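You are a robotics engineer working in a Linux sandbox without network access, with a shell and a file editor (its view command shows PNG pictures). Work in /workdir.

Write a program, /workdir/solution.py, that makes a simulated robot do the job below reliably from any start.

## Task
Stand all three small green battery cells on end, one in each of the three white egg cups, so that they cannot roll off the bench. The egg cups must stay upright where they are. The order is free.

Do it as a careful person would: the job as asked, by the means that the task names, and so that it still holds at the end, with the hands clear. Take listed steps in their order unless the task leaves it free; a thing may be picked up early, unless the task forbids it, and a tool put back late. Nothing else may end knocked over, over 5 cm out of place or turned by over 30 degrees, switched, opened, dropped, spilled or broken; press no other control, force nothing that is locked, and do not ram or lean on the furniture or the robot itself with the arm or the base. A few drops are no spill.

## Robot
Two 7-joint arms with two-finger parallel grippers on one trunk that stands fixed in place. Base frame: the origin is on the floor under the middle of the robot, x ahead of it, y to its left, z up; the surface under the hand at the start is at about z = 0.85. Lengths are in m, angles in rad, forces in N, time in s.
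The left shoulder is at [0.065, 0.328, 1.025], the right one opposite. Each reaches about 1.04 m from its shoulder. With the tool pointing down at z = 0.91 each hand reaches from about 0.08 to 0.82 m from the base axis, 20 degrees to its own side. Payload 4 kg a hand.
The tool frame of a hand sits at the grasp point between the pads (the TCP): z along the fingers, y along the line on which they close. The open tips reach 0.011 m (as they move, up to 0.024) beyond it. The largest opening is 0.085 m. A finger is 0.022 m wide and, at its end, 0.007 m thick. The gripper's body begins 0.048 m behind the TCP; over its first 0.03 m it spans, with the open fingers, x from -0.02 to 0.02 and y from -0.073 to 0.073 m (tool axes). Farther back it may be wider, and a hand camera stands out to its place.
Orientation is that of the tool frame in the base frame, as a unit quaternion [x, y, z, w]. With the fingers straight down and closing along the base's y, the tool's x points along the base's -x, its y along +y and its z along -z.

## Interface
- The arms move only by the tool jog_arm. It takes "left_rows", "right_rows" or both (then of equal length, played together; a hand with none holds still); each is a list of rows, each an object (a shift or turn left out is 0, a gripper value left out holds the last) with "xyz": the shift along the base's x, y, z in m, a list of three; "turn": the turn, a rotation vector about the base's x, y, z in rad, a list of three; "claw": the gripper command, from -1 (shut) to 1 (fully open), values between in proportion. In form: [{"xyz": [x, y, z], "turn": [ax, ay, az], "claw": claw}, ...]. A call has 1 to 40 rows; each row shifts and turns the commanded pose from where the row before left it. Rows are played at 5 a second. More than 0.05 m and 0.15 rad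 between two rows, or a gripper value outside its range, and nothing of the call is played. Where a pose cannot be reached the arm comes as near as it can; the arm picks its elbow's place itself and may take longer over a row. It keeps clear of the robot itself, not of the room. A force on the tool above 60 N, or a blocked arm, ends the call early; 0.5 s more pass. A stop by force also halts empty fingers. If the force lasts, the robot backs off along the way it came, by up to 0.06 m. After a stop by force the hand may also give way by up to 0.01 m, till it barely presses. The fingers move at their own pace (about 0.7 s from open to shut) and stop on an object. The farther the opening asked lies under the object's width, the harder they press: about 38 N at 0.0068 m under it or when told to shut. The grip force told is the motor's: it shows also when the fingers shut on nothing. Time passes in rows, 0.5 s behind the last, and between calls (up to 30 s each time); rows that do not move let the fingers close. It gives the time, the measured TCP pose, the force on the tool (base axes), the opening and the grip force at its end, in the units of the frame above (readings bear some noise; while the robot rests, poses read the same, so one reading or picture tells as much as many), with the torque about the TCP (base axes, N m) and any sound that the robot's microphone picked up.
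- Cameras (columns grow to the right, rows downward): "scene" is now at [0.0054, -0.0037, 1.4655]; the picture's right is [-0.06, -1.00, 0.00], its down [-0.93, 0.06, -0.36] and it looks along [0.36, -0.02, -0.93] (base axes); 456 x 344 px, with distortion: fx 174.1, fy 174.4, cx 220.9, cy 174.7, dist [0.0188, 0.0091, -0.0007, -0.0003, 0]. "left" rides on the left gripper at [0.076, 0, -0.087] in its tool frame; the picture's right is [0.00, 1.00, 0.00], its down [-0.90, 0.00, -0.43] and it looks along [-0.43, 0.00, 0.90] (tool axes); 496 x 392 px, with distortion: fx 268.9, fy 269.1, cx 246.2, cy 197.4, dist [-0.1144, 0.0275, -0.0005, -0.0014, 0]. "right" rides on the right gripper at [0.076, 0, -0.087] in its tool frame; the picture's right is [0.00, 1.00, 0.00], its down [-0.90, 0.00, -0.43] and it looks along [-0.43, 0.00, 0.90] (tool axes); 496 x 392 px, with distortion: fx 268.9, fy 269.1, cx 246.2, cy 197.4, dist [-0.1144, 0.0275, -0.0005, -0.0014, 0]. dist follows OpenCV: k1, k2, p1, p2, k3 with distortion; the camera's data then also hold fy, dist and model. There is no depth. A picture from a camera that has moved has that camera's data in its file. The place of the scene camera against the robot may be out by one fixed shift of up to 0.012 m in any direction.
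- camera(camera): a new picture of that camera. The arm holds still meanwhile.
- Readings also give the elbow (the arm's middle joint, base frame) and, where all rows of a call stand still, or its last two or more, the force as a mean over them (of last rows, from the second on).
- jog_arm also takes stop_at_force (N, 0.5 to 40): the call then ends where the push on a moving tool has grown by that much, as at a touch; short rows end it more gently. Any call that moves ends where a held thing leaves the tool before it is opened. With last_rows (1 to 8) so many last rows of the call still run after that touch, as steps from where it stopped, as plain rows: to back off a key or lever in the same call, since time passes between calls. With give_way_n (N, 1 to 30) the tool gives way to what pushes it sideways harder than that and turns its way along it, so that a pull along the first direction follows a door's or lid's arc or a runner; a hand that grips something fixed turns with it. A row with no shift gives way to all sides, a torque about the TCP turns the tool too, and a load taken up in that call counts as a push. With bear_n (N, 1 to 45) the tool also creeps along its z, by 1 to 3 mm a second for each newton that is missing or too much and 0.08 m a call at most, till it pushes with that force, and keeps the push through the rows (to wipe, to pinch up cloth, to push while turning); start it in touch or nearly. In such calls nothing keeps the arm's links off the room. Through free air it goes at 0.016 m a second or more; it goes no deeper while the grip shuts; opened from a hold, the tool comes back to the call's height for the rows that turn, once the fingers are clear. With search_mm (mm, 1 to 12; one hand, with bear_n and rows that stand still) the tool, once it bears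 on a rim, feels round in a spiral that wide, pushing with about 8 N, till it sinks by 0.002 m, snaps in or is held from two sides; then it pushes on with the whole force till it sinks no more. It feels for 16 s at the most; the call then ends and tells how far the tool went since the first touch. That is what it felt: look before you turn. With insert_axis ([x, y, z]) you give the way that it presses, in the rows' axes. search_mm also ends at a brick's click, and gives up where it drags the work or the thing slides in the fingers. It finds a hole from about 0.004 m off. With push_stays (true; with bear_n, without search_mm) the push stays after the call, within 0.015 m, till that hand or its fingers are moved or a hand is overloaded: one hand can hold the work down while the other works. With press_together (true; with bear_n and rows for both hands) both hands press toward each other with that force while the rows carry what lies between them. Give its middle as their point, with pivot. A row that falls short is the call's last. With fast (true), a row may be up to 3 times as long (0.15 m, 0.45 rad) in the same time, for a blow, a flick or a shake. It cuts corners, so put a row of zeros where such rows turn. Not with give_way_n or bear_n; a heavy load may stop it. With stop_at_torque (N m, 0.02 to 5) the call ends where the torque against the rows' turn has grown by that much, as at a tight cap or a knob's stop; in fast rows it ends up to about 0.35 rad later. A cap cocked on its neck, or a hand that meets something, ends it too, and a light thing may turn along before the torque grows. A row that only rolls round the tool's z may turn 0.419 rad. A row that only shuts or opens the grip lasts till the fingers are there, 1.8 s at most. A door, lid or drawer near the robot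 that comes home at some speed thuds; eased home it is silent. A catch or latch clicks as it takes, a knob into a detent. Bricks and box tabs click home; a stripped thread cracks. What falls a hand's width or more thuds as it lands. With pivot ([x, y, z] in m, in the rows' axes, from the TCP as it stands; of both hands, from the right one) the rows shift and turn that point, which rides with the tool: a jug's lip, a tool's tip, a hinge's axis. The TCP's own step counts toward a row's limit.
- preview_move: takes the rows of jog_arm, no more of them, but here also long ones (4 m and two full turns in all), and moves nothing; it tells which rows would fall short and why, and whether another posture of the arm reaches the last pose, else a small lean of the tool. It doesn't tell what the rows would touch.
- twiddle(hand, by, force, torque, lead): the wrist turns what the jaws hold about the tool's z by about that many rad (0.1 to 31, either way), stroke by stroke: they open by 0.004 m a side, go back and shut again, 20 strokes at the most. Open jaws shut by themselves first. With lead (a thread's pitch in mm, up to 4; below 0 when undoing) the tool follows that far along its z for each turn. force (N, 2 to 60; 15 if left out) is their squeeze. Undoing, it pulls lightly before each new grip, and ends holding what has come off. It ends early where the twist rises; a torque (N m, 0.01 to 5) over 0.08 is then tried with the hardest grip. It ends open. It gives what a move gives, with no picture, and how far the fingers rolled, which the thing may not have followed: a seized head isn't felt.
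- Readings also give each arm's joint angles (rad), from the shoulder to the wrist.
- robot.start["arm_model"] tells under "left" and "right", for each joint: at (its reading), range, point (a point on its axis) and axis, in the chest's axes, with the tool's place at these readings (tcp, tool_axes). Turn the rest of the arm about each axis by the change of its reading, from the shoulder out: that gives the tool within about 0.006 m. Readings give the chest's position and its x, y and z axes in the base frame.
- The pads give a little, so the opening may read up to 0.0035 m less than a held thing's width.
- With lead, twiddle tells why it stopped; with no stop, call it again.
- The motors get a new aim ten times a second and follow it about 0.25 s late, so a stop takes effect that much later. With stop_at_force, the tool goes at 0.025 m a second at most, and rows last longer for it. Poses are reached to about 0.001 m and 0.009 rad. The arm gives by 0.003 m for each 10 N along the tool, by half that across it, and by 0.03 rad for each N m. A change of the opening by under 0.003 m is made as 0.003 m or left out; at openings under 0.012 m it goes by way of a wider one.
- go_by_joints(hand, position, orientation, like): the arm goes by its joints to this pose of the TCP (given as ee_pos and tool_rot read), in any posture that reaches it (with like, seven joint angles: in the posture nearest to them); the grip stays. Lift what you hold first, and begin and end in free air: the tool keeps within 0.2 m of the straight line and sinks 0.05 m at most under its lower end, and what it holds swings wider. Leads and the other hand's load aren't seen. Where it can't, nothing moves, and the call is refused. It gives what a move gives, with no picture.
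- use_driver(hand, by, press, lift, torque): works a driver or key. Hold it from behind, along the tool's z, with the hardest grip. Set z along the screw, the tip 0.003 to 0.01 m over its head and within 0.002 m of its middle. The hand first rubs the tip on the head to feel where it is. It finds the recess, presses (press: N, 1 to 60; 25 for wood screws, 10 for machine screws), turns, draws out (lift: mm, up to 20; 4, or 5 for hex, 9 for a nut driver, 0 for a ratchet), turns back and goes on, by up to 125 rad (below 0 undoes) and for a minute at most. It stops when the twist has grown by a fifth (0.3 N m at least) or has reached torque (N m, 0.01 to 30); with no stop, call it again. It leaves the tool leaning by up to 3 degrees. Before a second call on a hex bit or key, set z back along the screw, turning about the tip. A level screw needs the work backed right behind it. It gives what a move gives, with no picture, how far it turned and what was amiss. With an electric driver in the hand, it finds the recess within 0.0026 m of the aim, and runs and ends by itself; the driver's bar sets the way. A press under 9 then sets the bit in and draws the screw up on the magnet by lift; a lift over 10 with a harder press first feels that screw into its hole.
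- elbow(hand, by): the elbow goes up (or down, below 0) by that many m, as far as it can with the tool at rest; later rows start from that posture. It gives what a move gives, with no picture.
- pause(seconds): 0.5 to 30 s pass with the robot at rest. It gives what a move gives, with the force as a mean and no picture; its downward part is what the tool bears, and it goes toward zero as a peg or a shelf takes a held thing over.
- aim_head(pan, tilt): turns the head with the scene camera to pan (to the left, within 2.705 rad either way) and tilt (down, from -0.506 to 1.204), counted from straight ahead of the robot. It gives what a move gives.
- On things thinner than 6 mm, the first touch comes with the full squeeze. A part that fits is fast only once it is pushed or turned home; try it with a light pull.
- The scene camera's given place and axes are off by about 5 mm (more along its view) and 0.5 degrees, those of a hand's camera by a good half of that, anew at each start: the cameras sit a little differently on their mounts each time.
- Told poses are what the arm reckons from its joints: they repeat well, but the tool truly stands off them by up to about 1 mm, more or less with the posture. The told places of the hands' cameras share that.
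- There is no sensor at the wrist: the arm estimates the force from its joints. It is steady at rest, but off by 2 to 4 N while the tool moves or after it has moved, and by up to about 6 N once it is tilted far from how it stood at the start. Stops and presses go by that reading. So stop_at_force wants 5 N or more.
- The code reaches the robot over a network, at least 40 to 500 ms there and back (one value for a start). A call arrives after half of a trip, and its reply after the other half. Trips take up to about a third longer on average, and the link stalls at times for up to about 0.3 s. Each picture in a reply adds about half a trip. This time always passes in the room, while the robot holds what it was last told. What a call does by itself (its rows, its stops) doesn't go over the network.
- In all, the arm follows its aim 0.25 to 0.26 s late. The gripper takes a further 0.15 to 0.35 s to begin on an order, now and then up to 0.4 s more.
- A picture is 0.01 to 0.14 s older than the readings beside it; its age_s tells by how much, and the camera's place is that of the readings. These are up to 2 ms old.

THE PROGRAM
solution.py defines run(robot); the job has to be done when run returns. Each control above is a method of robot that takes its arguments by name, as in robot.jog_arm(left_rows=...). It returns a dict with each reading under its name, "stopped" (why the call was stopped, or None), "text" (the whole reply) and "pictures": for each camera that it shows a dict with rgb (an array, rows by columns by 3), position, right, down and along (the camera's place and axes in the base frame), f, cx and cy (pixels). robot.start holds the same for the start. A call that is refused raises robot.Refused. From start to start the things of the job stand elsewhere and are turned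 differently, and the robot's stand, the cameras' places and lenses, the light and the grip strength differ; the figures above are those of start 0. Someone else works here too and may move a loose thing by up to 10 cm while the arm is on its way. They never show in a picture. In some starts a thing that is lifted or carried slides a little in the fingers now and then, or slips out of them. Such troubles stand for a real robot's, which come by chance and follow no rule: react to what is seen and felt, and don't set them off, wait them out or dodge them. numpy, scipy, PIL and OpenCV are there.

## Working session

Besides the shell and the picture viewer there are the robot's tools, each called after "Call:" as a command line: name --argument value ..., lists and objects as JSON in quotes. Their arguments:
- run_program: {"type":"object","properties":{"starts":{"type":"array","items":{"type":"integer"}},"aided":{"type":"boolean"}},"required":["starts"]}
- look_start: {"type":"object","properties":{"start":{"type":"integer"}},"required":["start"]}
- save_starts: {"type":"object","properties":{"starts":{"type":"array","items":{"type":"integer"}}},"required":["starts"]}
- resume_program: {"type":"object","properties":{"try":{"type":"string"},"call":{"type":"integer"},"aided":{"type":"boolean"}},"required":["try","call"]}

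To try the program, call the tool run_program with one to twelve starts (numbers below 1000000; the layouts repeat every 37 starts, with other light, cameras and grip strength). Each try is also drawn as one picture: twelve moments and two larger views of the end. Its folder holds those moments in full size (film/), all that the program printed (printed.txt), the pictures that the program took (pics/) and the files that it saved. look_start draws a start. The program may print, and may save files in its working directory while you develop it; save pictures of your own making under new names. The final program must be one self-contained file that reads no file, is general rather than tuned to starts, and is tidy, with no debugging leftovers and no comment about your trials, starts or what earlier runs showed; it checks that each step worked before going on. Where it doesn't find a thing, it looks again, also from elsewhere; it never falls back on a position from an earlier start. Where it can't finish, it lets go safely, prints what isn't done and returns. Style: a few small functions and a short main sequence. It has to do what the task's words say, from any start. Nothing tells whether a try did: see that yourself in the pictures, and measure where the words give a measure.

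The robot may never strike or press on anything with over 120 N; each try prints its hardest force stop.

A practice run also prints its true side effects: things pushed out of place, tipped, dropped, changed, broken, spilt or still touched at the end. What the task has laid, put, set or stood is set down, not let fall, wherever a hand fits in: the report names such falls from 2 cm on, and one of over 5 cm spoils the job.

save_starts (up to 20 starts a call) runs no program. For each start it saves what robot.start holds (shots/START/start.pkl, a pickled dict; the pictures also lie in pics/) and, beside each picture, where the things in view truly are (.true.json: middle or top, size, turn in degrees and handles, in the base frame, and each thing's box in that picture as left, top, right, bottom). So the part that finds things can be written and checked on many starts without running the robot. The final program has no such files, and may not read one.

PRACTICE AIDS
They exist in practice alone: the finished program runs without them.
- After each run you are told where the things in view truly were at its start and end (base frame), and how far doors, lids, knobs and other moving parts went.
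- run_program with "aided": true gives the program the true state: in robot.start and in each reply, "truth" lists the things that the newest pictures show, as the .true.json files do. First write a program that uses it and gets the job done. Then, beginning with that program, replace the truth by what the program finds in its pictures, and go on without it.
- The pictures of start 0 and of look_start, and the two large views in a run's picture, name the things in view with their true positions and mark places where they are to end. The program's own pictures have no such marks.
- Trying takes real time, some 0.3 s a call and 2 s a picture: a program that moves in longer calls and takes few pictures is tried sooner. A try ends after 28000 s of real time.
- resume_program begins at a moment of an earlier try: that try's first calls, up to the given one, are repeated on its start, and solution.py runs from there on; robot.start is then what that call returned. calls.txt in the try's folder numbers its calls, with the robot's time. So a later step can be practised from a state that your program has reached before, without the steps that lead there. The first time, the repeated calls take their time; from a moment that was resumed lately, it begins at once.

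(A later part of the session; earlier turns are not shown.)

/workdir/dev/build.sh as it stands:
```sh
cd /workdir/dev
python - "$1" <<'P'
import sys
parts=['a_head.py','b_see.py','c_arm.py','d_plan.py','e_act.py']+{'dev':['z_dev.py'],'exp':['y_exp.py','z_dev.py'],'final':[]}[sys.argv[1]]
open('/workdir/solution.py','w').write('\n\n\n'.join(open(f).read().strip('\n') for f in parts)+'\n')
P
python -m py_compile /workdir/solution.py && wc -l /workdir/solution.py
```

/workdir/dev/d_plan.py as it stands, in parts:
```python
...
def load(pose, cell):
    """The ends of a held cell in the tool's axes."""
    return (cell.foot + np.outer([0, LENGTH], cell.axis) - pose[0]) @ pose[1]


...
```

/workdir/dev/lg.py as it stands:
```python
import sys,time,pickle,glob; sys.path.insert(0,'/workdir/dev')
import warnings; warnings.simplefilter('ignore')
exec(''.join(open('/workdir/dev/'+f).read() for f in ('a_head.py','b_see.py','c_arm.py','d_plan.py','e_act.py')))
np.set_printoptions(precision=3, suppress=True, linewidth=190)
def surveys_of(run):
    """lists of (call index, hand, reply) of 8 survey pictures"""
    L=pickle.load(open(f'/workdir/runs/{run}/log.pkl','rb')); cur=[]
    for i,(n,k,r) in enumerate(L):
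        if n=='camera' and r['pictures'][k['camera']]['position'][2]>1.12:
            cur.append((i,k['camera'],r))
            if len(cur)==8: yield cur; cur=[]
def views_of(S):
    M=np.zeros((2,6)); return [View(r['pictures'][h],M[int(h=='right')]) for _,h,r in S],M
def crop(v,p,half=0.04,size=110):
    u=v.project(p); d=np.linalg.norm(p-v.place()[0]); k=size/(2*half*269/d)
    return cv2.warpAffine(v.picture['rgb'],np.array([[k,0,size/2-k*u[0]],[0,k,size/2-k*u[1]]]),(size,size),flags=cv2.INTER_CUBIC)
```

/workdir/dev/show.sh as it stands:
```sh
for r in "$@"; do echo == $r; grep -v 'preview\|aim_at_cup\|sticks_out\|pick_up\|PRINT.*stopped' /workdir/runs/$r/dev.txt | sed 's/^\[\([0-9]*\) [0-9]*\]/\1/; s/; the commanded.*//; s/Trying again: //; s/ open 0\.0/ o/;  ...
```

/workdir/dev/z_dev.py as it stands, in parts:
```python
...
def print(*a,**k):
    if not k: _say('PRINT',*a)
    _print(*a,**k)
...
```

View /workdir/runs/013_start89/film.png

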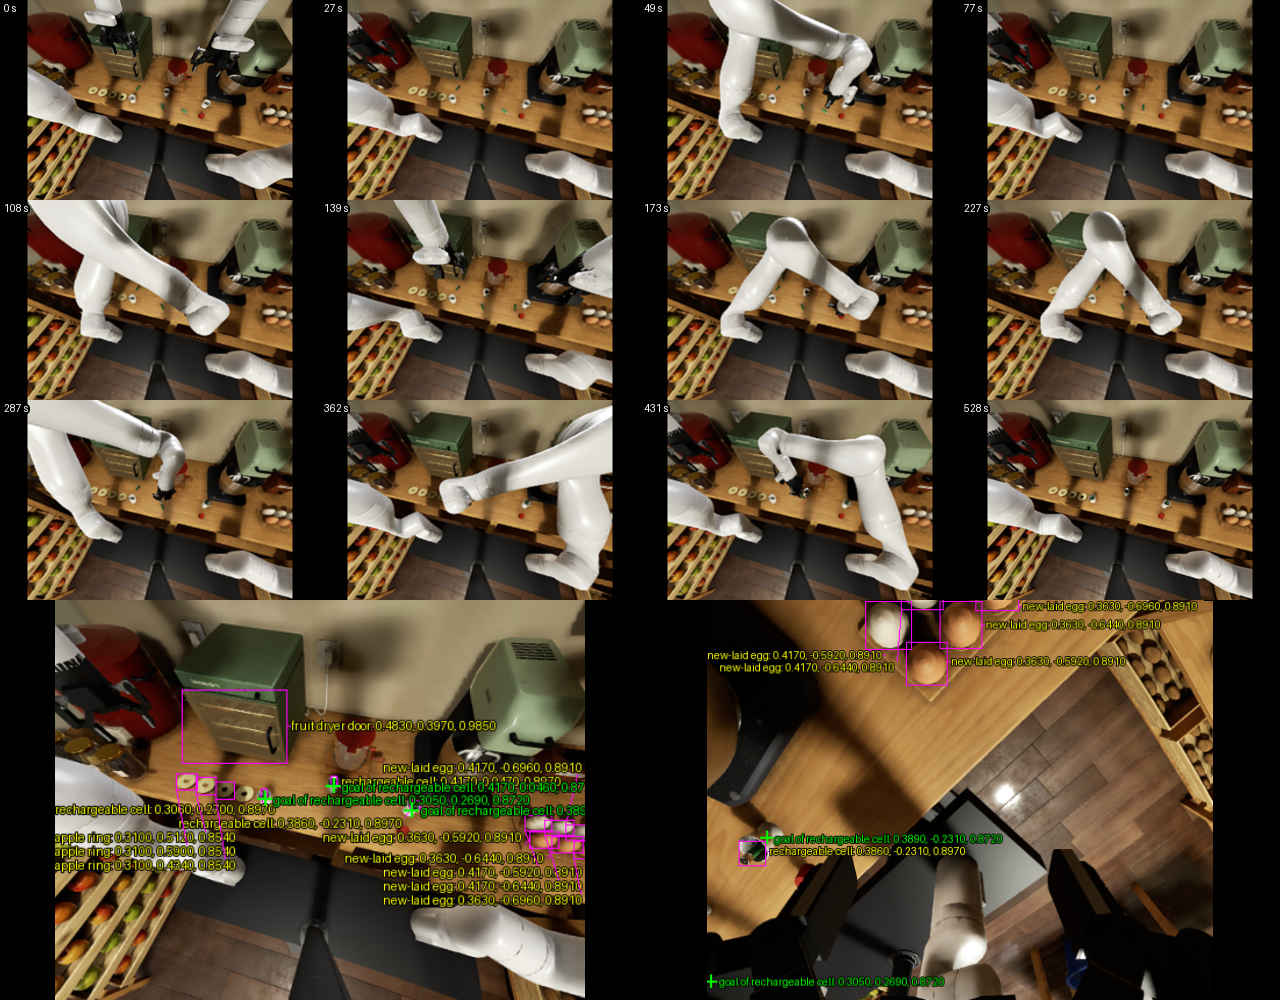

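Call:
run_program --starts '[27,28,29,30,31]'

```text
start 27: the program ran to its end; ended at 416 s after 166 calls; force stops 0; side effects: none; picture: runs/014_start27/film.png
truly, at the start (base frame, m): rechargeable cell middle [0.274, 0.196, 0.857], turned -82.0 degrees; egg cup top [0.385, 0.252, 0.872], turned 58.0 degrees; rechargeable cell middle [0.331, 0.028, 0.857], turned -147.0 degrees; egg cup top [0.418, -0.063, 0.872], turned -172.0 degrees; rechargeable cell middle [0.248, -0.043, 0.857], turned 138.0 degrees; egg cup top [0.339, -0.371, 0.872], turned 163.0 degrees; fruit dryer switch middle [0.481, 0.2, 1.132], turned to -0.0 degrees (shut 0.0, open 36.0); churn lid middle [0.547, -0.09, 1.006], turned to -0.0 degrees (shut 0.0, open 100.0); churn beater middle [0.55, -0.104, 0.95], turned to -0.0 degrees (shut 0.0, open 360.0); churn crank middle [0.55, -0.191, 0.914], turned to -0.0 degrees (shut 0.0, open 360.0); egg cup middle [0.418, -0.063, 0.873], turned -172.0 degrees; butter churn middle [0.55, -0.09, 0.925], turned -90.0 degrees; fruit dryer door middle [0.483, 0.297, 0.985], turned to 0.0 degrees (shut 0.0, open 120.0); rubber bung middle [0.3, -0.31, 0.865], turned -90.0 degrees; egg cup middle [0.339, -0.371, 0.873], turned 163.0 degrees; egg cup middle [0.385, 0.252, 0.873], turned 58.0 degrees
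truly, at the end (base frame, m): rechargeable cell middle [0.383, 0.25, 0.897], turned 89.0 degrees; egg cup top [0.385, 0.252, 0.872], turned 58.0 degrees; rechargeable cell middle [0.417, -0.063, 0.897], turned 91.0 degrees; egg cup top [0.418, -0.063, 0.872], turned -172.0 degrees; rechargeable cell middle [0.339, -0.37, 0.897], turned -1.0 degrees; egg cup top [0.339, -0.371, 0.872], turned 163.0 degrees; apple ring middle [0.31, 0.49, 0.854], turned -90.0 degrees; new-laid egg middle [0.363, -0.692, 0.891], turned -90.0 degrees; apple ring middle [0.31, 0.412, 0.854], turned -90.0 degrees; stand mixer beater middle [0.54, -0.47, 0.981], turned to 0.0 degrees (shut 0.0, open 180.0); new-laid egg middle [0.417, -0.692, 0.891], turned -90.0 degrees; mixer bowl middle [0.54, -0.488, 0.966], turned -90.0 degrees; new-laid egg middle [0.363, -0.744, 0.891], turned -90.0 degrees; egg cup middle [0.339, -0.371, 0.873], turned 163.0 degrees; new-laid egg middle [0.417, -0.744, 0.891], turned -90.0 degrees; stand mixer head middle [0.621, -0.47, 1.136], turned to 0.0 degrees (shut 0.0, open 50.0)
truly, parts that move: fruit dryer switch turns from 0 (shut) to 36 (open) degrees: -0 at the start, -0 to -0 on the way, -0 at the end; churn lid turns from 0 (shut) to 100 (open) degrees: -0 at the start, -0 to -0 on the way, -0 at the end; churn beater turns from 0 (shut) to 360 (open) degrees: -0 at the start, -0 to -0 on the way, -0 at the end; churn crank turns from 0 (shut) to 360 (open) degrees: -0 at the start, -0 to -0 on the way, -0 at the end; fruit dryer door turns from 0 (shut) to 120 (open) degrees: 0 at the start, 0 to 0 on the way, 0 at the end; stand mixer beater turns from 0 (shut) to 180 (open) degrees: 0 at the start, 0 to 0 on the way, 0 at the end; stand mixer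 head turns from 0 (shut) to 50 (open) degrees: 0 at the start, 0 to 0 on the way, 0 at the end; fruit dryer upper tray slides from 0 (shut) to 200 (open) mm: 0 at the start, 0 to 0 on the way, 0 at the end
Trying again: stopped in row 2 (left hand): the arm was blocked (upper arm on something outside); the commanded pose is now the measured one
All cells stand in their cups.

start 28: the program ran to its end; ended at 324 s after 132 calls; force stops 0; side effects: none; picture: runs/014_start28/film.png
truly, at the start (base frame, m): rechargeable cell middle [0.386, 0.13, 0.857], turned 88.0 degrees; egg cup top [0.437, 0.218, 0.872], turned 140.0 degrees; rechargeable cell middle [0.43, -0.006, 0.857], turned -154.0 degrees; egg cup top [0.5, -0.026, 0.872], turned 76.0 degrees; rechargeable cell middle [0.376, -0.079, 0.857], turned -113.0 degrees; egg cup top [0.526, -0.246, 0.872], turned 111.0 degrees; fruit dryer switch middle [0.581, 0.25, 1.132], turned to -0.0 degrees (shut 0.0, open 36.0); churn lid middle [0.647, -0.04, 1.006], turned to -0.0 degrees (shut 0.0, open 100.0); rubber bung middle [0.4, -0.26, 0.865], turned -90.0 degrees; egg cup middle [0.526, -0.246, 0.873], turned 111.0 degrees; egg cup middle [0.5, -0.026, 0.873], turned 76.0 degrees; churn beater middle [0.65, -0.054, 0.95], turned to -0.0 degrees (shut 0.0, open 360.0); churn crank middle [0.65, -0.141, 0.914], turned to -0.0 degrees (shut 0.0, open 360.0); butter churn middle [0.65, -0.04, 0.925], turned -90.0 degrees; egg cup middle [0.437, 0.218, 0.873], turned 140.0 degrees; stand mixer beater middle [0.64, -0.42, 0.981], turned to 0.0 degrees (shut 0.0, open 180.0)
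truly, at the end (base frame, m): rechargeable cell middle [0.438, 0.216, 0.897], turned 91.0 degrees; egg cup top [0.437, 0.218, 0.872], turned 140.0 degrees; rechargeable cell middle [0.498, -0.026, 0.897], turned 91.0 degrees; egg cup top [0.5, -0.026, 0.872], turned 76.0 degrees; rechargeable cell middle [0.525, -0.244, 0.897], turned 76.0 degrees; egg cup top [0.526, -0.246, 0.872], turned 111.0 degrees; apple ring middle [0.41, 0.54, 0.854], turned -90.0 degrees; new-laid egg middle [0.463, -0.642, 0.891], turned -90.0 degrees; apple ring middle [0.41, 0.462, 0.854], turned -90.0 degrees; freshly filled cherry jar middle [0.4, 0.75, 0.907], turned -90.0 degrees; new-laid egg middle [0.463, -0.694, 0.891], turned -90.0 degrees; apple ring middle [0.41, 0.384, 0.854], turned -90.0 degrees; new-laid egg middle [0.517, -0.642, 0.891], turned -90.0 degrees; new-laid egg middle [0.517, -0.694, 0.891], turned -90.0 degrees; nest egg tray middle [0.49, -0.72, 0.86], turned -90.0 degrees; apple ring middle [0.41, 0.306, 0.854], turned -90.0 degrees
truly, parts that move: fruit dryer switch turns from 0 (shut) to 36 (open) degrees: -0 at the start, -0 to -0 on the way, -0 at the end; churn lid turns from 0 (shut) to 100 (open) degrees: -0 at the start, -0 to -0 on the way, -0 at the end; churn beater turns from 0 (shut) to 360 (open) degrees: -0 at the start, -0 to -0 on the way, -0 at the end; churn crank turns from 0 (shut) to 360 (open) degrees: -0 at the start, -0 to -0 on the way, -0 at the end; stand mixer beater turns from 0 (shut) to 180 (open) degrees: 0 at the start, 0 to 0 on the way, 0 at the end; fruit dryer door turns from 0 (shut) to 120 (open) degrees: 0 at the start, 0 to 0 on the way, 0 at the end; fruit dryer lower tray slides from 0 (shut) to 200 (open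) mm: 0 at the start, 0 to 0 on the way, 0 at the end
All cells stand in their cups.

start 29: the program ran to its end; ended at 270 s after 135 calls; force stops 0; side effects: none; picture: runs/014_start29/film.png
truly, at the start (base frame, m): rechargeable cell middle [0.393, 0.131, 0.857], turned -96.0 degrees; egg cup top [0.451, 0.237, 0.872], turned 157.0 degrees; rechargeable cell middle [0.35, 0.02, 0.857], turned -90.0 degrees; egg cup top [0.355, -0.034, 0.872], turned 117.0 degrees; rechargeable cell middle [0.345, -0.176, 0.857], turned -124.0 degrees; egg cup top [0.455, -0.234, 0.872], turned -140.0 degrees; fruit dryer switch middle [0.531, 0.25, 1.132], turned to -0.0 degrees (shut 0.0, open 36.0); churn lid middle [0.597, -0.04, 1.006], turned to -0.0 degrees (shut 0.0, open 100.0); egg cup middle [0.455, -0.234, 0.873], turned -140.0 degrees; churn beater middle [0.6, -0.054, 0.95], turned to -0.0 degrees (shut 0.0, open 360.0); churn crank middle [0.6, -0.141, 0.914], turned to -0.0 degrees (shut 0.0, open 360.0); rubber bung middle [0.35, -0.26, 0.865], turned -90.0 degrees; fruit dryer door middle [0.533, 0.347, 0.985], turned to 0.0 degrees (shut 0.0, open 120.0); egg cup middle [0.355, -0.034, 0.873], turned 117.0 degrees; stand mixer beater middle [0.59, -0.42, 0.981], turned to 0.0 degrees (shut 0.0, open 180.0); stand mixer head middle [0.671, -0.42, 1.136], turned to 0.0 degrees (shut 0.0, open 50.0)
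truly, at the end (base frame, m): rechargeable cell middle [0.449, 0.236, 0.897], turned 91.0 degrees; egg cup top [0.451, 0.237, 0.872], turned 157.0 degrees; rechargeable cell middle [0.353, -0.035, 0.897], turned -180.0 degrees; egg cup top [0.355, -0.034, 0.872], turned 117.0 degrees; rechargeable cell middle [0.452, -0.233, 0.897], turned 89.0 degrees; egg cup top [0.455, -0.234, 0.872], turned -140.0 degrees; apple ring middle [0.36, 0.54, 0.854], turned -90.0 degrees; new-laid egg middle [0.413, -0.642, 0.891], turned -90.0 degrees; apple ring middle [0.36, 0.462, 0.854], turned -90.0 degrees; freshly filled cherry jar middle [0.35, 0.75, 0.907], turned -90.0 degrees; new-laid egg middle [0.413, -0.694, 0.891], turned -90.0 degrees; new-laid egg middle [0.467, -0.642, 0.891], turned -90.0 degrees; apple ring middle [0.36, 0.384, 0.854], turned -90.0 degrees; new-laid egg middle [0.467, -0.694, 0.891], turned -90.0 degrees; new-laid egg middle [0.413, -0.746, 0.891], turned -90.0 degrees; fruit dryer door middle [0.533, 0.347, 0.985], turned to 0.0 degrees (shut 0.0, open 120.0)
truly, parts that move: fruit dryer switch turns from 0 (shut) to 36 (open) degrees: -0 at the start, -0 to -0 on the way, -0 at the end; churn lid turns from 0 (shut) to 100 (open) degrees: -0 at the start, -0 to -0 on the way, -0 at the end; churn beater turns from 0 (shut) to 360 (open) degrees: -0 at the start, -0 to -0 on the way, -0 at the end; churn crank turns from 0 (shut) to 360 (open) degrees: -0 at the start, -0 to -0 on the way, -0 at the end; fruit dryer door turns from 0 (shut) to 120 (open) degrees: 0 at the start, 0 to 0 on the way, 0 at the end; stand mixer beater turns from 0 (shut) to 180 (open) degrees: 0 at the start, 0 to 0 on the way, 0 at the end; stand mixer head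 turns from 0 (shut) to 50 (open) degrees: 0 at the start, 0 to 0 on the way, 0 at the end; fruit dryer middle tray slides from 0 (shut) to 200 (open) mm: 0 at the start, 0 to 0 on the way, 0 at the end
All cells stand in their cups.

start 30: the program ran to its end; ended at 358 s after 163 calls; force stops 0; side effects: none; picture: runs/014_start30/film.png
truly, at the start (base frame, m): rechargeable cell middle [0.359, 0.163, 0.857], turned 62.0 degrees; egg cup top [0.455, 0.226, 0.872], turned 132.0 degrees; rechargeable cell middle [0.427, -0.006, 0.857], turned 122.0 degrees; egg cup top [0.528, 0.012, 0.872], turned -82.0 degrees; rechargeable cell middle [0.408, -0.086, 0.857], turned -55.0 degrees; egg cup top [0.507, -0.139, 0.872], turned 168.0 degrees; egg cup middle [0.455, 0.226, 0.873], turned 132.0 degrees; fruit dryer door middle [0.583, 0.347, 0.985], turned to 0.0 degrees (shut 0.0, open 120.0); apple ring middle [0.41, 0.306, 0.854], turned -90.0 degrees; egg cup middle [0.528, 0.012, 0.873], turned -82.0 degrees; apple ring middle [0.41, 0.384, 0.854], turned -90.0 degrees; churn lid middle [0.647, -0.04, 1.006], turned to -0.0 degrees (shut 0.0, open 100.0); rubber bung middle [0.4, -0.26, 0.865], turned -90.0 degrees; egg cup middle [0.507, -0.139, 0.873], turned 168.0 degrees; fruit dryer upper tray middle [0.735, 0.35, 1.044], slid to 0.0 (shut 0.0, open 0.2); churn beater middle [0.65, -0.054, 0.95], turned to -0.0 degrees (shut 0.0, open 360.0)
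truly, at the end (base frame, m): rechargeable cell middle [0.453, 0.226, 0.897], turned 89.0 degrees; egg cup top [0.455, 0.226, 0.872], turned 132.0 degrees; rechargeable cell middle [0.526, 0.013, 0.897], turned 90.0 degrees; egg cup top [0.528, 0.012, 0.872], turned -82.0 degrees; rechargeable cell middle [0.505, -0.139, 0.897], turned 90.0 degrees; egg cup top [0.507, -0.139, 0.872], turned 168.0 degrees; apple ring middle [0.41, 0.54, 0.854], turned -90.0 degrees; new-laid egg middle [0.463, -0.642, 0.891], turned -90.0 degrees; apple ring middle [0.41, 0.462, 0.854], turned -90.0 degrees; freshly filled cherry jar middle [0.4, 0.75, 0.907], turned -90.0 degrees; new-laid egg middle [0.463, -0.694, 0.891], turned -90.0 degrees; apple ring middle [0.41, 0.384, 0.854], turned -90.0 degrees; new-laid egg middle [0.517, -0.642, 0.891], turned -90.0 degrees; new-laid egg middle [0.517, -0.694, 0.891], turned -90.0 degrees; nest egg tray middle [0.49, -0.72, 0.86], turned -90.0 degrees; apple ring middle [0.41, 0.306, 0.854], turned -90.0 degrees
truly, parts that move: fruit dryer door turns from 0 (shut) to 120 (open) degrees: 0 at the start, 0 to 0 on the way, 0 at the end; churn lid turns from 0 (shut) to 100 (open) degrees: -0 at the start, -0 to -0 on the way, -0 at the end; fruit dryer upper tray slides from 0 (shut) to 200 (open) mm: 0 at the start, 0 to 0 on the way, 0 at the end; churn beater turns from 0 (shut) to 360 (open) degrees: -0 at the start, -0 to -0 on the way, -0 at the end; churn crank turns from 0 (shut) to 360 (open) degrees: -0 at the start, -0 to -0 on the way, -0 at the end; stand mixer beater turns from 0 (shut) to 180 (open) degrees: 0 at the start, 0 to 0 on the way, 0 at the end; fruit dryer switch turns from 0 (shut) to 36 (open) degrees: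 -0 at the start, -0 to -0 on the way, -0 at the end; fruit dryer middle tray slides from 0 (shut) to 200 (open) mm: 0 at the start, 0 to 0 on the way, 0 at the end
All cells stand in their cups.

start 31: the program ran to its end; ended at 241 s after 112 calls; force stops 0; side effects: none; picture: runs/014_start31/film.png
truly, at the start (base frame, m): rechargeable cell middle [0.42, 0.189, 0.857], turned -7.0 degrees; egg cup top [0.496, 0.204, 0.872], turned -2.0 degrees; rechargeable cell middle [0.378, -0.035, 0.857], turned -14.0 degrees; egg cup top [0.474, -0.049, 0.872], turned -40.0 degrees; rechargeable cell middle [0.348, -0.104, 0.857], turned -144.0 degrees; egg cup top [0.462, -0.222, 0.872], turned -155.0 degrees; rubber bung middle [0.4, -0.26, 0.865], turned -90.0 degrees; egg cup middle [0.462, -0.222, 0.873], turned -155.0 degrees; egg cup middle [0.496, 0.204, 0.873], turned -2.0 degrees; fruit dryer door middle [0.583, 0.347, 0.985], turned to 0.0 degrees (shut 0.0, open 120.0); apple ring middle [0.41, 0.306, 0.854], turned -90.0 degrees; egg cup middle [0.474, -0.049, 0.873], turned -40.0 degrees; churn crank middle [0.65, -0.141, 0.914], turned to -0.0 degrees (shut 0.0, open 360.0); churn lid middle [0.647, -0.04, 1.006], turned to -0.0 degrees (shut 0.0, open 100.0); apple ring middle [0.41, 0.384, 0.854], turned -90.0 degrees; churn beater middle [0.65, -0.054, 0.95], turned to -0.0 degrees (shut 0.0, open 360.0)
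truly, at the end (base frame, m): rechargeable cell middle [0.495, 0.203, 0.897], turned 119.0 degrees; egg cup top [0.496, 0.204, 0.872], turned -2.0 degrees; rechargeable cell middle [0.472, -0.05, 0.897], turned 45.0 degrees; egg cup top [0.474, -0.049, 0.872], turned -40.0 degrees; rechargeable cell middle [0.46, -0.222, 0.897], turned 30.0 degrees; egg cup top [0.462, -0.222, 0.872], turned -155.0 degrees; apple ring middle [0.41, 0.54, 0.854], turned -90.0 degrees; new-laid egg middle [0.463, -0.642, 0.891], turned -90.0 degrees; apple ring middle [0.41, 0.462, 0.854], turned -90.0 degrees; new-laid egg middle [0.463, -0.694, 0.891], turned -90.0 degrees; apple ring middle [0.41, 0.384, 0.854], turned -90.0 degrees; new-laid egg middle [0.517, -0.642, 0.891], turned -90.0 degrees; new-laid egg middle [0.463, -0.746, 0.891], turned -90.0 degrees; new-laid egg middle [0.517, -0.694, 0.891], turned -90.0 degrees; nest egg tray middle [0.49, -0.72, 0.86], turned -90.0 degrees; new-laid egg middle [0.517, -0.746, 0.891], turned -90.0 degrees
truly, parts that move: fruit dryer door turns from 0 (shut) to 120 (open) degrees: 0 at the start, 0 to 0 on the way, 0 at the end; churn crank turns from 0 (shut) to 360 (open) degrees: -0 at the start, -0 to -0 on the way, -0 at the end; churn lid turns from 0 (shut) to 100 (open) degrees: -0 at the start, -0 to -0 on the way, -0 at the end; churn beater turns from 0 (shut) to 360 (open) degrees: -0 at the start, -0 to -0 on the way, -0 at the end; stand mixer beater turns from 0 (shut) to 180 (open) degrees: 0 at the start, 0 to 0 on the way, 0 at the end; fruit dryer switch turns from 0 (shut) to 36 (open) degrees: -0 at the start, -0 to -0 on the way, -0 at the end; fruit dryer middle tray slides from 0 (shut) to 200 (open) mm: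 0 at the start, 0 to 0 on the way, 0 at the end; fruit dryer upper tray slides from 0 (shut) to 200 (open) mm: 0 at the start, 0 to 0 on the way, 0 at the end
All cells stand in their cups.
```

```bash
cd /workdir/runs/014_start27; ls; ls film; ls pics | wc -l; cat printed.txt; awk '{printf "%s:%s:%s ",$1,$2,substr($4,1,4)} END{print ""}' calls.txt; grep -l "upper arm\|blocked" ../*/printed.txt ../*/dev.txt 2>/dev/null
```

```text
calls.txt
film
film.png
pics
printed.txt
solution.py
00_0s.png
01_22s.png
02_55s.png
03_75s.png
04_100s.png
05_130s.png
06_169s.png
07_205s.png
08_246s.png
09_291s.png
10_364s.png
11_416s.png
118
Trying again: stopped in row 2 (left hand): the arm was blocked (upper arm on something outside); the commanded pose is now the measured one
All cells stand in their cups.
1:1.3:jog_ 2:3.5:jog_ 3:10.0:jog_ 4:12.4:jog_ 5:12.8:came 6:13.4:came 7:16.7:jog_ 8:17.2:came 9:17.8:came 10:21.3:jog_ 11:21.7:came 12:22.3:came 13:25.5:jog_ 14:26.0:came 15:26.5:came 16:33.4:jog_ 17:36.3:prev 18:36.9:prev 19:39.0:jog_ 20:47.6:jog_ 21:48.0:came 22:49.3:jog_ 23:54.5:jog_ 24:57.0:jog_ 25:61.3:jog_ 26:69.2:jog_ 27:69.6:came 28:70.9:jog_ 29:75.4:jog_ 30:76.9:jog_ 31:78.6:jog_ 32:86.3:jog_ 33:88.6:jog_ 34:91.0:jog_ 35:91.5:came 36:92.1:came 37:95.3:jog_ 38:95.8:came 39:96.4:came 40:99.9:jog_ 41:100.3:came 42:100.9:came 43:104.0:jog_ 44:104.4:came 45:105.0:came 46:111.8:jog_ 47:114.2:prev 48:116.0:jog_ 49:122.7:jog_ 50:123.1:came 51:125.3:jog_ 52:130.3:jog_ 53:131.8:jog_ 54:137.3:jog_ 55:143.1:jog_ 56:143.5:came 57:144.8:jog_ 58:149.4:jog_ 59:151.0:jog_ 60:152.4:jog_ 61:160.4:jog_ 62:162.3:jog_ 63:164.8:jog_ 64:165.2:came 65:165.7:came 66:169.0:jog_ 67:169.4:came 68:170.1:came 69:173.6:jog_ 70:174.0:came 71:174.7:came 72:177.9:jog_ 73:178.3:came 74:178.9:came 75:185.9:jog_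 76:192.4:prev 77:193.2:prev 78:195.1:jog_ 79:198.7:jog_ 80:199.1:came 81:200.4:jog_ 82:205.5:jog_ 83:207.3:jog_ 84:212.8:jog_ 85:217.4:jog_ 86:222.5:jog_ 87:224.4:jog_ 88:226.2:jog_ 89:233.0:jog_ 90:234.8:jog_ 91:237.3:jog_ 92:237.7:came 93:238.3:came 94:241.6:jog_ 95:242.0:came 96:242.5:came 97:246.0:jog_ 98:246.4:came 99:247.1:came 100:250.3:jog_ 101:250.7:came 102:251.2:came 103:258.2:jog_ 104:260.7:prev 105:261.1:prev 106:263.2:jog_ 107:268.6:jog_ 108:269.0:came 109:271.1:jog_ 110:276.2:jog_ 111:277.7:jog_ 112:281.8:jog_ 113:290.8:jog_ 114:292.2:jog_ 115:293.2:jog_ 116:302.2:jog_ 117:303.4:jog_ 118:308.5:jog_ 119:309.8:jog_ 120:311.5:jog_ 121:316.2:jog_ 122:318.2:jog_ 123:320.6:jog_ 124:321.0:came 125:321.7:came 126:325.1:jog_ 127:325.5:came 128:326.1:came 129:329.6:jog_ 130:330.0:came 131:330.6:came 132:333.8:jog_ 133:334.2:came 134:334.8:came 135:341.7:jog_ 136:344.2:prev 137:346.1:jog_ 138:350.6:jog_ 139:351.0:came 140:353.0:jog_ 141:358.1:jog_ 142:359.6:jog_ 143:363.6:jog_ 144:368.5:jog_ 145:368.9:came 146:370.2:jog_ 147:374.6:jog_ 148:376.1:jog_ 149:377.6:jog_ 150:383.3:jog_ 151:385.8:elbo 152:389.9:go_b 153:391.9:jog_ 154:394.5:jog_ 155:394.9:came 156:395.5:came 157:398.9:jog_ 158:399.2:came 159:399.9:came 160:403.3:jog_ 161:403.7:came 162:404.4:came 163:407.6:jog_ 164:408.0:came 165:408.6:came 166:415.7:jog_ 
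../014_start27/printed.txt
```

View /workdir/runs/014_start27/film.png

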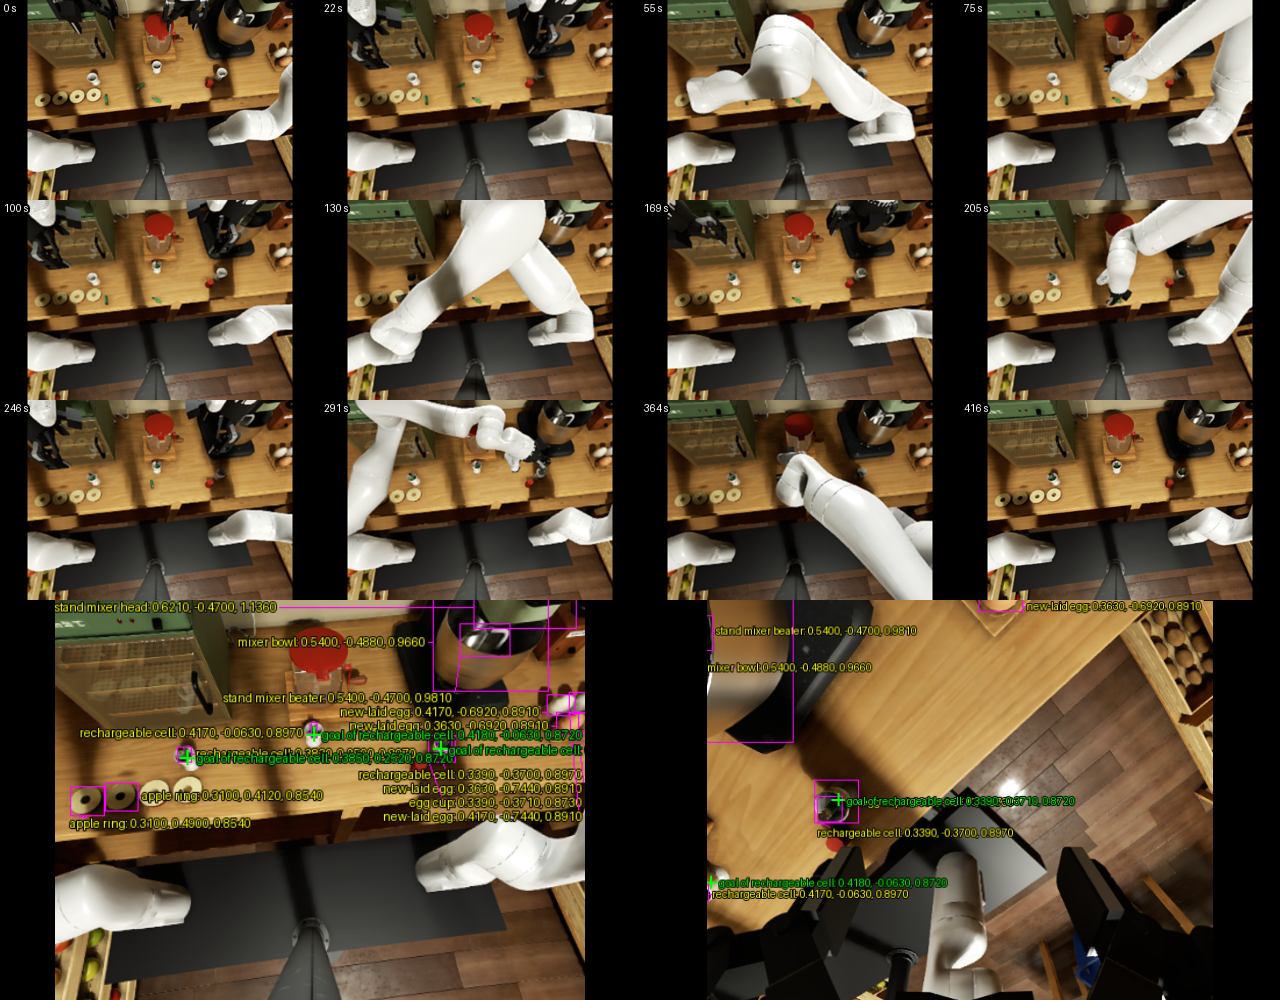

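View /workdir/runs/014_start27/film/09_291s.png

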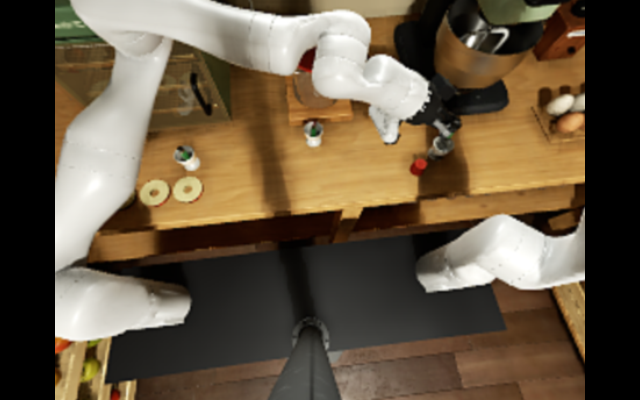

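```bash
cd /workdir/dev; cat drift3.py; cat acc.py; python - <<'P'
import json,glob
seen={}
for f in sorted(glob.glob('/workdir/shots/*/pics/*.true.json')):
    T=json.load(open(f))['things']
    lid=[t for t in T if t['name']=='churn lid']
    if not lid: continue
    d=[lid[0]['centre'][0]-.547,lid[0]['centre'][1]-.01,0]
    for t in T:
        if 'cell' in t['name'] or 'cup' in t['name'] or 'egg' in t['name'] or 'ring' in t['name']: continue
        seen.setdefault(t['name'],([round(a-b,3) for a,b in zip(t.get('centre',[0,0,0]),d)],t.get('size')))
for k,v in seen.items(): print(k,v)
P
```

```text
import sys,pickle,numpy as np
from scipy.spatial.transform import Rotation as R
np.set_printoptions(precision=1,suppress=True,linewidth=200)
for run in sys.argv[1:]:
  L=pickle.load(open(f'/workdir/runs/{run}/log.pkl','rb'))
  for hand in ('left','right'):
    aim=None; last=np.zeros(3)
    for i,(n,k,r) in enumerate(L):
        if hand+'_ee_pos' not in r: continue
        p=np.array(r[hand+'_ee_pos']); q=R.from_quat(r[hand+'_tool_rot'])
        if aim is None: aim,rot=p.copy(),q; continue
        for x in k.get(hand+'_rows',[]) if n=='jog_arm' else []:
            aim+=np.round(x.get('xyz',[0,0,0]),3); rot=R.from_rotvec(x.get('turn',[0,0,0]))*rot
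        if r.get('stopped') and hand+'_rows' in k: aim,rot=p.copy(),q
        e=(p-aim)*1000
        if n!="camera" and (hand+"_rows" in k or k.get("hand")==hand) and hand=="left" and i<125 and i>85: print(run,hand,i+1,n,len(k.get(hand+'_rows',[])),e,'rot',(q*rot.inv()).as_rotvec()*1000,'prev',L[i-1][0],(r.get('stopped') or '')[:30])
        last=e
    print(run,hand,'end',e,(q*rot.inv()).as_rotvec()*1000)
from lg import *
import pickle
np.set_printoptions(precision=1)
def pose_of(r,h): return np.array(r[h+'_ee_pos']),Rotation.from_quat(r[h+'_tool_rot']).as_matrix()
def cells_of(r): return [t for t in r.get('truth',[]) if 'cell' in t['name']]
def cups_of(r): return [np.r_[t['top'][:2],RIM] for t in r.get('truth',[]) if t['name']=='egg cup' and 'top' in t]
def events(run):
    L=pickle.load(open(f'/workdir/runs/{run}/log.pkl','rb'))
    for i,(n,k,r) in enumerate(L):
        for h in ('left','right'):
            if n=='jog_arm' and k.get(h+'_rows')==[{'claw':-1.0}] and i+9<len(L) and L[i+1][0]=='camera' and L[i+4][0]=='camera':
                yield L,i,h
if __name__=='__main__':
  for run in sys.argv[1:]:
    for L,i,h in events(run):
        g=pose_of(L[i][2],h); c=min(cells_of(L[i+1][2]),key=lambda t:np.linalg.norm(t['centre']-g[0]))
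        m=(np.array(c['centre'])-g[0])@g[1]
        hov=pose_of(L[i+3][2],h); c2=min(cells_of(L[i+4][2]),key=lambda t:np.linalg.norm(t['centre']-hov[0])); m2=(np.array(c2['centre'])-hov[0])@hov[1]
        if not (L[i+6][2].get('stopped') and 'claw' in str(L[i+7][1])): continue
        rel=pose_of(L[i+6][2],h); pred=rel[0]+rel[1]@m2
        fin=min([t for l in L[i+8:i+30] for t in cells_of(l[2])],key=lambda t:np.linalg.norm(t['centre']-pred))
        cup=min([t for l in L[i:i+30] for t in cups_of(l[2])],key=lambda t:apart(t,pred))
        f=unit(rel[1][:,2]*LEVEL); A=np.array([f,np.cross(UP,f),UP]); 
        print(run[4:],i,h[0],'inhand',m*1000,'slid',(m2-m)*1000,'tilt',c2['tilt'],'final-pred',A@(fin['centre']-pred)*1000,'final-cup',(A@(fin['centre']-cup))[:2]*1000,fin['tilt'])
fruit dryer switch ([0.481, 0.3, 1.132], None)
fruit dryer door ([0.483, 0.397, 0.985], None)
churn lid ([0.547, 0.01, 1.006], None)
churn beater ([0.55, -0.004, 0.95], None)
churn crank ([0.55, -0.091, 0.914], None)
fruit dryer upper tray ([0.635, 0.4, 1.044], None)
fruit dryer ([0.64, 0.4, 1.005], [0.3, 0.3, 0.31])
fruit dryer middle tray ([0.635, 0.4, 0.974], None)
butter churn ([0.55, 0.01, 0.925], [0.17, 0.17, 0.15])
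rubber bung ([0.3, -0.21, 0.865], [0.036, 0.036, 0.03])
fruit dryer lower tray ([0.635, 0.4, 0.904], None)
stand mixer head ([0.621, -0.37, 1.136], None)
stand mixer beater ([0.54, -0.37, 0.981], None)
mixer bowl ([0.54, -0.388, 0.966], [0.237, 0.2, 0.15])
```

```bash
cd /workdir/dev; bash build.sh dev
```

```text
993 /workdir/solution.py
```

Call:
run_program --starts '[27]' --aided true

```text
start 27: the program ran to its end; ended at 336 s after 134 calls; force stops 0; side effects: none; picture: runs/015_start27/film.png
truly, at the start (base frame, m): rechargeable cell middle [0.274, 0.196, 0.857], turned -82.0 degrees; egg cup top [0.385, 0.252, 0.872], turned 58.0 degrees; rechargeable cell middle [0.331, 0.028, 0.857], turned -147.0 degrees; egg cup top [0.418, -0.063, 0.872], turned -172.0 degrees; rechargeable cell middle [0.248, -0.043, 0.857], turned 138.0 degrees; egg cup top [0.339, -0.371, 0.872], turned 163.0 degrees; fruit dryer switch middle [0.481, 0.2, 1.132], turned to -0.0 degrees (shut 0.0, open 36.0); churn lid middle [0.547, -0.09, 1.006], turned to -0.0 degrees (shut 0.0, open 100.0); churn beater middle [0.55, -0.104, 0.95], turned to -0.0 degrees (shut 0.0, open 360.0); churn crank middle [0.55, -0.191, 0.914], turned to -0.0 degrees (shut 0.0, open 360.0); egg cup middle [0.418, -0.063, 0.873], turned -172.0 degrees; butter churn middle [0.55, -0.09, 0.925], turned -90.0 degrees; fruit dryer door middle [0.483, 0.297, 0.985], turned to 0.0 degrees (shut 0.0, open 120.0); rubber bung middle [0.3, -0.31, 0.865], turned -90.0 degrees; egg cup middle [0.339, -0.371, 0.873], turned 163.0 degrees; egg cup middle [0.385, 0.252, 0.873], turned 58.0 degrees
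truly, at the end (base frame, m): rechargeable cell middle [0.383, 0.251, 0.897], turned 89.0 degrees; egg cup top [0.385, 0.252, 0.872], turned 57.0 degrees; rechargeable cell middle [0.416, -0.063, 0.897], turned 90.0 degrees; egg cup top [0.418, -0.063, 0.872], turned -172.0 degrees; rechargeable cell middle [0.338, -0.369, 0.897], turned -1.0 degrees; egg cup top [0.339, -0.371, 0.872], turned 163.0 degrees; apple ring middle [0.31, 0.49, 0.854], turned -90.0 degrees; new-laid egg middle [0.363, -0.692, 0.891], turned -90.0 degrees; apple ring middle [0.31, 0.412, 0.854], turned -90.0 degrees; stand mixer beater middle [0.54, -0.47, 0.981], turned to 0.0 degrees (shut 0.0, open 180.0); new-laid egg middle [0.417, -0.692, 0.891], turned -90.0 degrees; mixer bowl middle [0.54, -0.488, 0.966], turned -90.0 degrees; new-laid egg middle [0.363, -0.744, 0.891], turned -90.0 degrees; egg cup middle [0.339, -0.371, 0.873], turned 163.0 degrees; new-laid egg middle [0.417, -0.744, 0.891], turned -90.0 degrees; stand mixer head middle [0.621, -0.47, 1.136], turned to 0.0 degrees (shut 0.0, open 50.0)
truly, parts that move: fruit dryer switch turns from 0 (shut) to 36 (open) degrees: -0 at the start, -0 to -0 on the way, -0 at the end; churn lid turns from 0 (shut) to 100 (open) degrees: -0 at the start, -0 to -0 on the way, -0 at the end; churn beater turns from 0 (shut) to 360 (open) degrees: -0 at the start, -0 to -0 on the way, -0 at the end; churn crank turns from 0 (shut) to 360 (open) degrees: -0 at the start, -0 to -0 on the way, -0 at the end; fruit dryer door turns from 0 (shut) to 120 (open) degrees: 0 at the start, 0 to 0 on the way, 0 at the end; stand mixer beater turns from 0 (shut) to 180 (open) degrees: 0 at the start, 0 to 0 on the way, 0 at the end; stand mixer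 head turns from 0 (shut) to 50 (open) degrees: 0 at the start, 0 to 0 on the way, 0 at the end; fruit dryer upper tray slides from 0 (shut) to 200 (open) mm: 0 at the start, 0 to 0 on the way, 0 at the end
All cells stand in their cups.
```

```bash
cd /workdir; cat > solution.py <<'P'
import pickle
def run(robot):
    s=robot.start
    pickle.dump({k:v for k,v in s.items() if k!='pictures'},open('st.pkl','wb'))
    print({k:v for k,v in s.items() if k.startswith('left') or k=='stopped'})
P
bash dev/show.sh 015_start27; diff runs/014_start27/solution.py dev/final_v1.py && echo same
```

```text
== 015_start27

16 survey b198 331,30,857@121/0(e2 t0) 249,-44,857@44/0(e1 t0) 274,194,857@187/0(e2 t0)
18 plan right 0.0 UP o24 331,30,857@121/0 tilt 45 az 121 -> 418,-64,897@0/90 az 180 in 15 [0.7] [3.1]
46 survey b197 414,-63,897@0/90(e2 t90) 248,-44,857@44/0(e1 t0) 274,194,857@187/0(e2 t0)
47 plan right 0.5 UP o24 274,194,857@187/0 tilt 35 az 187 -> 384,250,897@0/90 az 180 in 69 [-0.3] [1.4]
75 survey b197 414,-63,897@0/90(e2 t90) 383,251,897@0/90(e0 t90) 249,-44,857@44/0(e1 t0)
77 plan right 8.0 move o24 249,-44,857@44/0 tilt 3 az 224 -> 335,-30,857@180/0 az 360 in 90 [0.5] [0.5]
103 survey b198 414,-63,897@0/90(e2 t90) 383,251,897@0/90(e0 t90) 336,-30,857@179/0(e0 t0)
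104 plan right 0.5 UP o24 336,-30,857@179/0 tilt 35 az 179 -> 338,-371,897@0/90 az 89 in 10 [0.4] [2.8]
134 survey b198 414,-62,897@0/90(e2 t90) 338,-371,897@0/90(e2 t90) 383,251,897@0/90(e0 t90)
134 PRINT All cells stand in their cups.
134 end real 554

same
```

Call:
resume_program --try "014_start27" --call 112

```text
start 27: the program ran to its end; ended at 282 s after 0 calls; force stops 0; side effects: cell is still touched; picture: runs/016_start27/film.png
truly, at the start (base frame, m): rechargeable cell middle [0.274, 0.196, 0.857], turned -82.0 degrees; egg cup top [0.385, 0.252, 0.872], turned 58.0 degrees; rechargeable cell middle [0.331, 0.028, 0.857], turned -147.0 degrees; egg cup top [0.418, -0.063, 0.872], turned -172.0 degrees; rechargeable cell middle [0.248, -0.043, 0.857], turned 138.0 degrees; egg cup top [0.339, -0.371, 0.872], turned 163.0 degrees; fruit dryer switch middle [0.481, 0.2, 1.132], turned to -0.0 degrees (shut 0.0, open 36.0); churn lid middle [0.547, -0.09, 1.006], turned to -0.0 degrees (shut 0.0, open 100.0); churn beater middle [0.55, -0.104, 0.95], turned to -0.0 degrees (shut 0.0, open 360.0); churn crank middle [0.55, -0.191, 0.914], turned to -0.0 degrees (shut 0.0, open 360.0); egg cup middle [0.418, -0.063, 0.873], turned -172.0 degrees; butter churn middle [0.55, -0.09, 0.925], turned -90.0 degrees; fruit dryer door middle [0.483, 0.297, 0.985], turned to 0.0 degrees (shut 0.0, open 120.0); rubber bung middle [0.3, -0.31, 0.865], turned -90.0 degrees; egg cup middle [0.339, -0.371, 0.873], turned 163.0 degrees; egg cup middle [0.385, 0.252, 0.873], turned 58.0 degrees
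truly, at the end (base frame, m): rechargeable cell middle [0.383, 0.25, 0.897], turned 89.0 degrees; egg cup top [0.385, 0.252, 0.872], turned 58.0 degrees; rechargeable cell middle [0.417, -0.063, 0.897], turned 91.0 degrees; egg cup top [0.418, -0.063, 0.872], turned -172.0 degrees; rechargeable cell middle [0.345, -0.031, 0.941], turned -89.0 degrees; egg cup top [0.339, -0.371, 0.872], turned 163.0 degrees; egg cup middle [0.418, -0.063, 0.873], turned -172.0 degrees; churn lid middle [0.547, -0.09, 1.006], turned to -0.0 degrees (shut 0.0, open 100.0); churn beater middle [0.55, -0.104, 0.95], turned to -0.0 degrees (shut 0.0, open 360.0); butter churn middle [0.55, -0.09, 0.925], turned -90.0 degrees; churn crank middle [0.55, -0.191, 0.914], turned to -0.0 degrees (shut 0.0, open 360.0); new-laid egg middle [0.363, -0.692, 0.891], turned -90.0 degrees; rubber bung middle [0.3, -0.31, 0.865], turned -90.0 degrees; egg cup middle [0.385, 0.252, 0.873], turned 58.0 degrees; apple ring middle [0.31, 0.256, 0.854], turned -90.0 degrees; stand mixer beater middle [0.54, -0.47, 0.981], turned to 0.0 degrees (shut 0.0, open 180.0)
truly, parts that move: fruit dryer switch turns from 0 (shut) to 36 (open) degrees: -0 at the start, -0 to -0 on the way, -0 at the end; churn lid turns from 0 (shut) to 100 (open) degrees: -0 at the start, -0 to -0 on the way, -0 at the end; churn beater turns from 0 (shut) to 360 (open) degrees: -0 at the start, -0 to -0 on the way, -0 at the end; churn crank turns from 0 (shut) to 360 (open) degrees: -0 at the start, -0 to -0 on the way, -0 at the end; fruit dryer door turns from 0 (shut) to 120 (open) degrees: 0 at the start, 0 to 0 on the way, 0 at the end; stand mixer beater turns from 0 (shut) to 180 (open) degrees: 0 at the start, 0 to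 0 on the way, 0 at the end; stand mixer head turns from 0 (shut) to 50 (open) degrees: 0 at the start, 0 to 0 on the way, 0 at the end; fruit dryer upper tray slides from 0 (shut) to 200 (open) mm: 0 at the start, 0 to 0 on the way, 0 at the end
{'stopped': None, 'left_ee_pos': [0.3209, -0.0308, 0.9607], 'left_tool_rot': [0.954, 0.003, 0.3, -0.003], 'left_force': [1.0, 1.6, 0.5], 'left_wrist_torque': [-0.29, 0.45, -0.2], 'left_opening': 0.0137, 'left_finger_force': 41.4, 'left_joint angles': [0.592, 0.583, -1.096, 1.936, 1.187, 1.326, -2.21], 'left_elbow': [0.253, 0.2111, 1.3789], "left joints allow a turn about the tool's z of": [5.411, -0.873]}
```

Call:
resume_program --try "014_start27" --call 114

```text
start 27: the program ran to its end; ended at 292 s after 0 calls; force stops 0; side effects: dehydrator switch is still touched; cell is still touched; picture: runs/017_start27/film.png
truly, at the start (base frame, m): rechargeable cell middle [0.274, 0.196, 0.857], turned -82.0 degrees; egg cup top [0.385, 0.252, 0.872], turned 58.0 degrees; rechargeable cell middle [0.331, 0.028, 0.857], turned -147.0 degrees; egg cup top [0.418, -0.063, 0.872], turned -172.0 degrees; rechargeable cell middle [0.248, -0.043, 0.857], turned 138.0 degrees; egg cup top [0.339, -0.371, 0.872], turned 163.0 degrees; fruit dryer switch middle [0.481, 0.2, 1.132], turned to -0.0 degrees (shut 0.0, open 36.0); churn lid middle [0.547, -0.09, 1.006], turned to -0.0 degrees (shut 0.0, open 100.0); churn beater middle [0.55, -0.104, 0.95], turned to -0.0 degrees (shut 0.0, open 360.0); churn crank middle [0.55, -0.191, 0.914], turned to -0.0 degrees (shut 0.0, open 360.0); egg cup middle [0.418, -0.063, 0.873], turned -172.0 degrees; butter churn middle [0.55, -0.09, 0.925], turned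 -90.0 degrees; fruit dryer door middle [0.483, 0.297, 0.985], turned to 0.0 degrees (shut 0.0, open 120.0); rubber bung middle [0.3, -0.31, 0.865], turned -90.0 degrees; egg cup middle [0.339, -0.371, 0.873], turned 163.0 degrees; egg cup middle [0.385, 0.252, 0.873], turned 58.0 degrees
truly, at the end (base frame, m): rechargeable cell middle [0.383, 0.25, 0.897], turned 89.0 degrees; egg cup top [0.385, 0.252, 0.872], turned 58.0 degrees; rechargeable cell middle [0.417, -0.063, 0.897], turned 91.0 degrees; egg cup top [0.418, -0.063, 0.872], turned -172.0 degrees; rechargeable cell middle [0.338, -0.364, 0.971], turned 3.0 degrees; egg cup top [0.339, -0.371, 0.872], turned 163.0 degrees; egg cup middle [0.339, -0.371, 0.873], turned 163.0 degrees; rubber bung middle [0.3, -0.31, 0.865], turned -90.0 degrees; stand mixer beater middle [0.54, -0.47, 0.981], turned to 0.0 degrees (shut 0.0, open 180.0); mixer bowl middle [0.54, -0.488, 0.966], turned -90.0 degrees; new-laid egg middle [0.363, -0.692, 0.891], turned -90.0 degrees; new-laid egg middle [0.417, -0.692, 0.891], turned -90.0 degrees; new-laid egg middle [0.363, -0.744, 0.891], turned -90.0 degrees; egg cup middle [0.418, -0.063, 0.873], turned -172.0 degrees; churn lid middle [0.547, -0.09, 1.006], turned to -0.0 degrees (shut 0.0, open 100.0); new-laid egg middle [0.417, -0.744, 0.891], turned -90.0 degrees
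truly, parts that move: fruit dryer switch turns from 0 (shut) to 36 (open) degrees: -0 at the start, -0 to -0 on the way, -0 at the end; churn lid turns from 0 (shut) to 100 (open) degrees: -0 at the start, -0 to -0 on the way, -0 at the end; churn beater turns from 0 (shut) to 360 (open) degrees: -0 at the start, -0 to -0 on the way, -0 at the end; churn crank turns from 0 (shut) to 360 (open) degrees: -0 at the start, -0 to -0 on the way, -0 at the end; fruit dryer door turns from 0 (shut) to 120 (open) degrees: 0 at the start, 0 to 0 on the way, 0 at the end; stand mixer beater turns from 0 (shut) to 180 (open) degrees: 0 at the start, 0 to 0 on the way, 0 at the end
{'stopped': 'stopped in row 2 (left hand): the arm was blocked (upper arm on something outside); the commanded pose is now the measured one', 'left_ee_pos': [0.3394, -0.3444, 0.9959], 'left_tool_rot': [0.6, 0.659, -0.327, 0.316], 'left_force': [1.3, 1.9, 1.1], 'left_wrist_torque': [0.26, 0.73, -0.32], 'left_opening': 0.0137, 'left_finger_force': 41.4, 'left_joint angles': [0.354, 1.218, -1.543, 1.538, 1.662, 0.689, 2.519], 'left_elbow': [0.432, 0.2041, 1.1759], "left joints allow a turn about the tool's z of": [0.524, -6.109]}
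```

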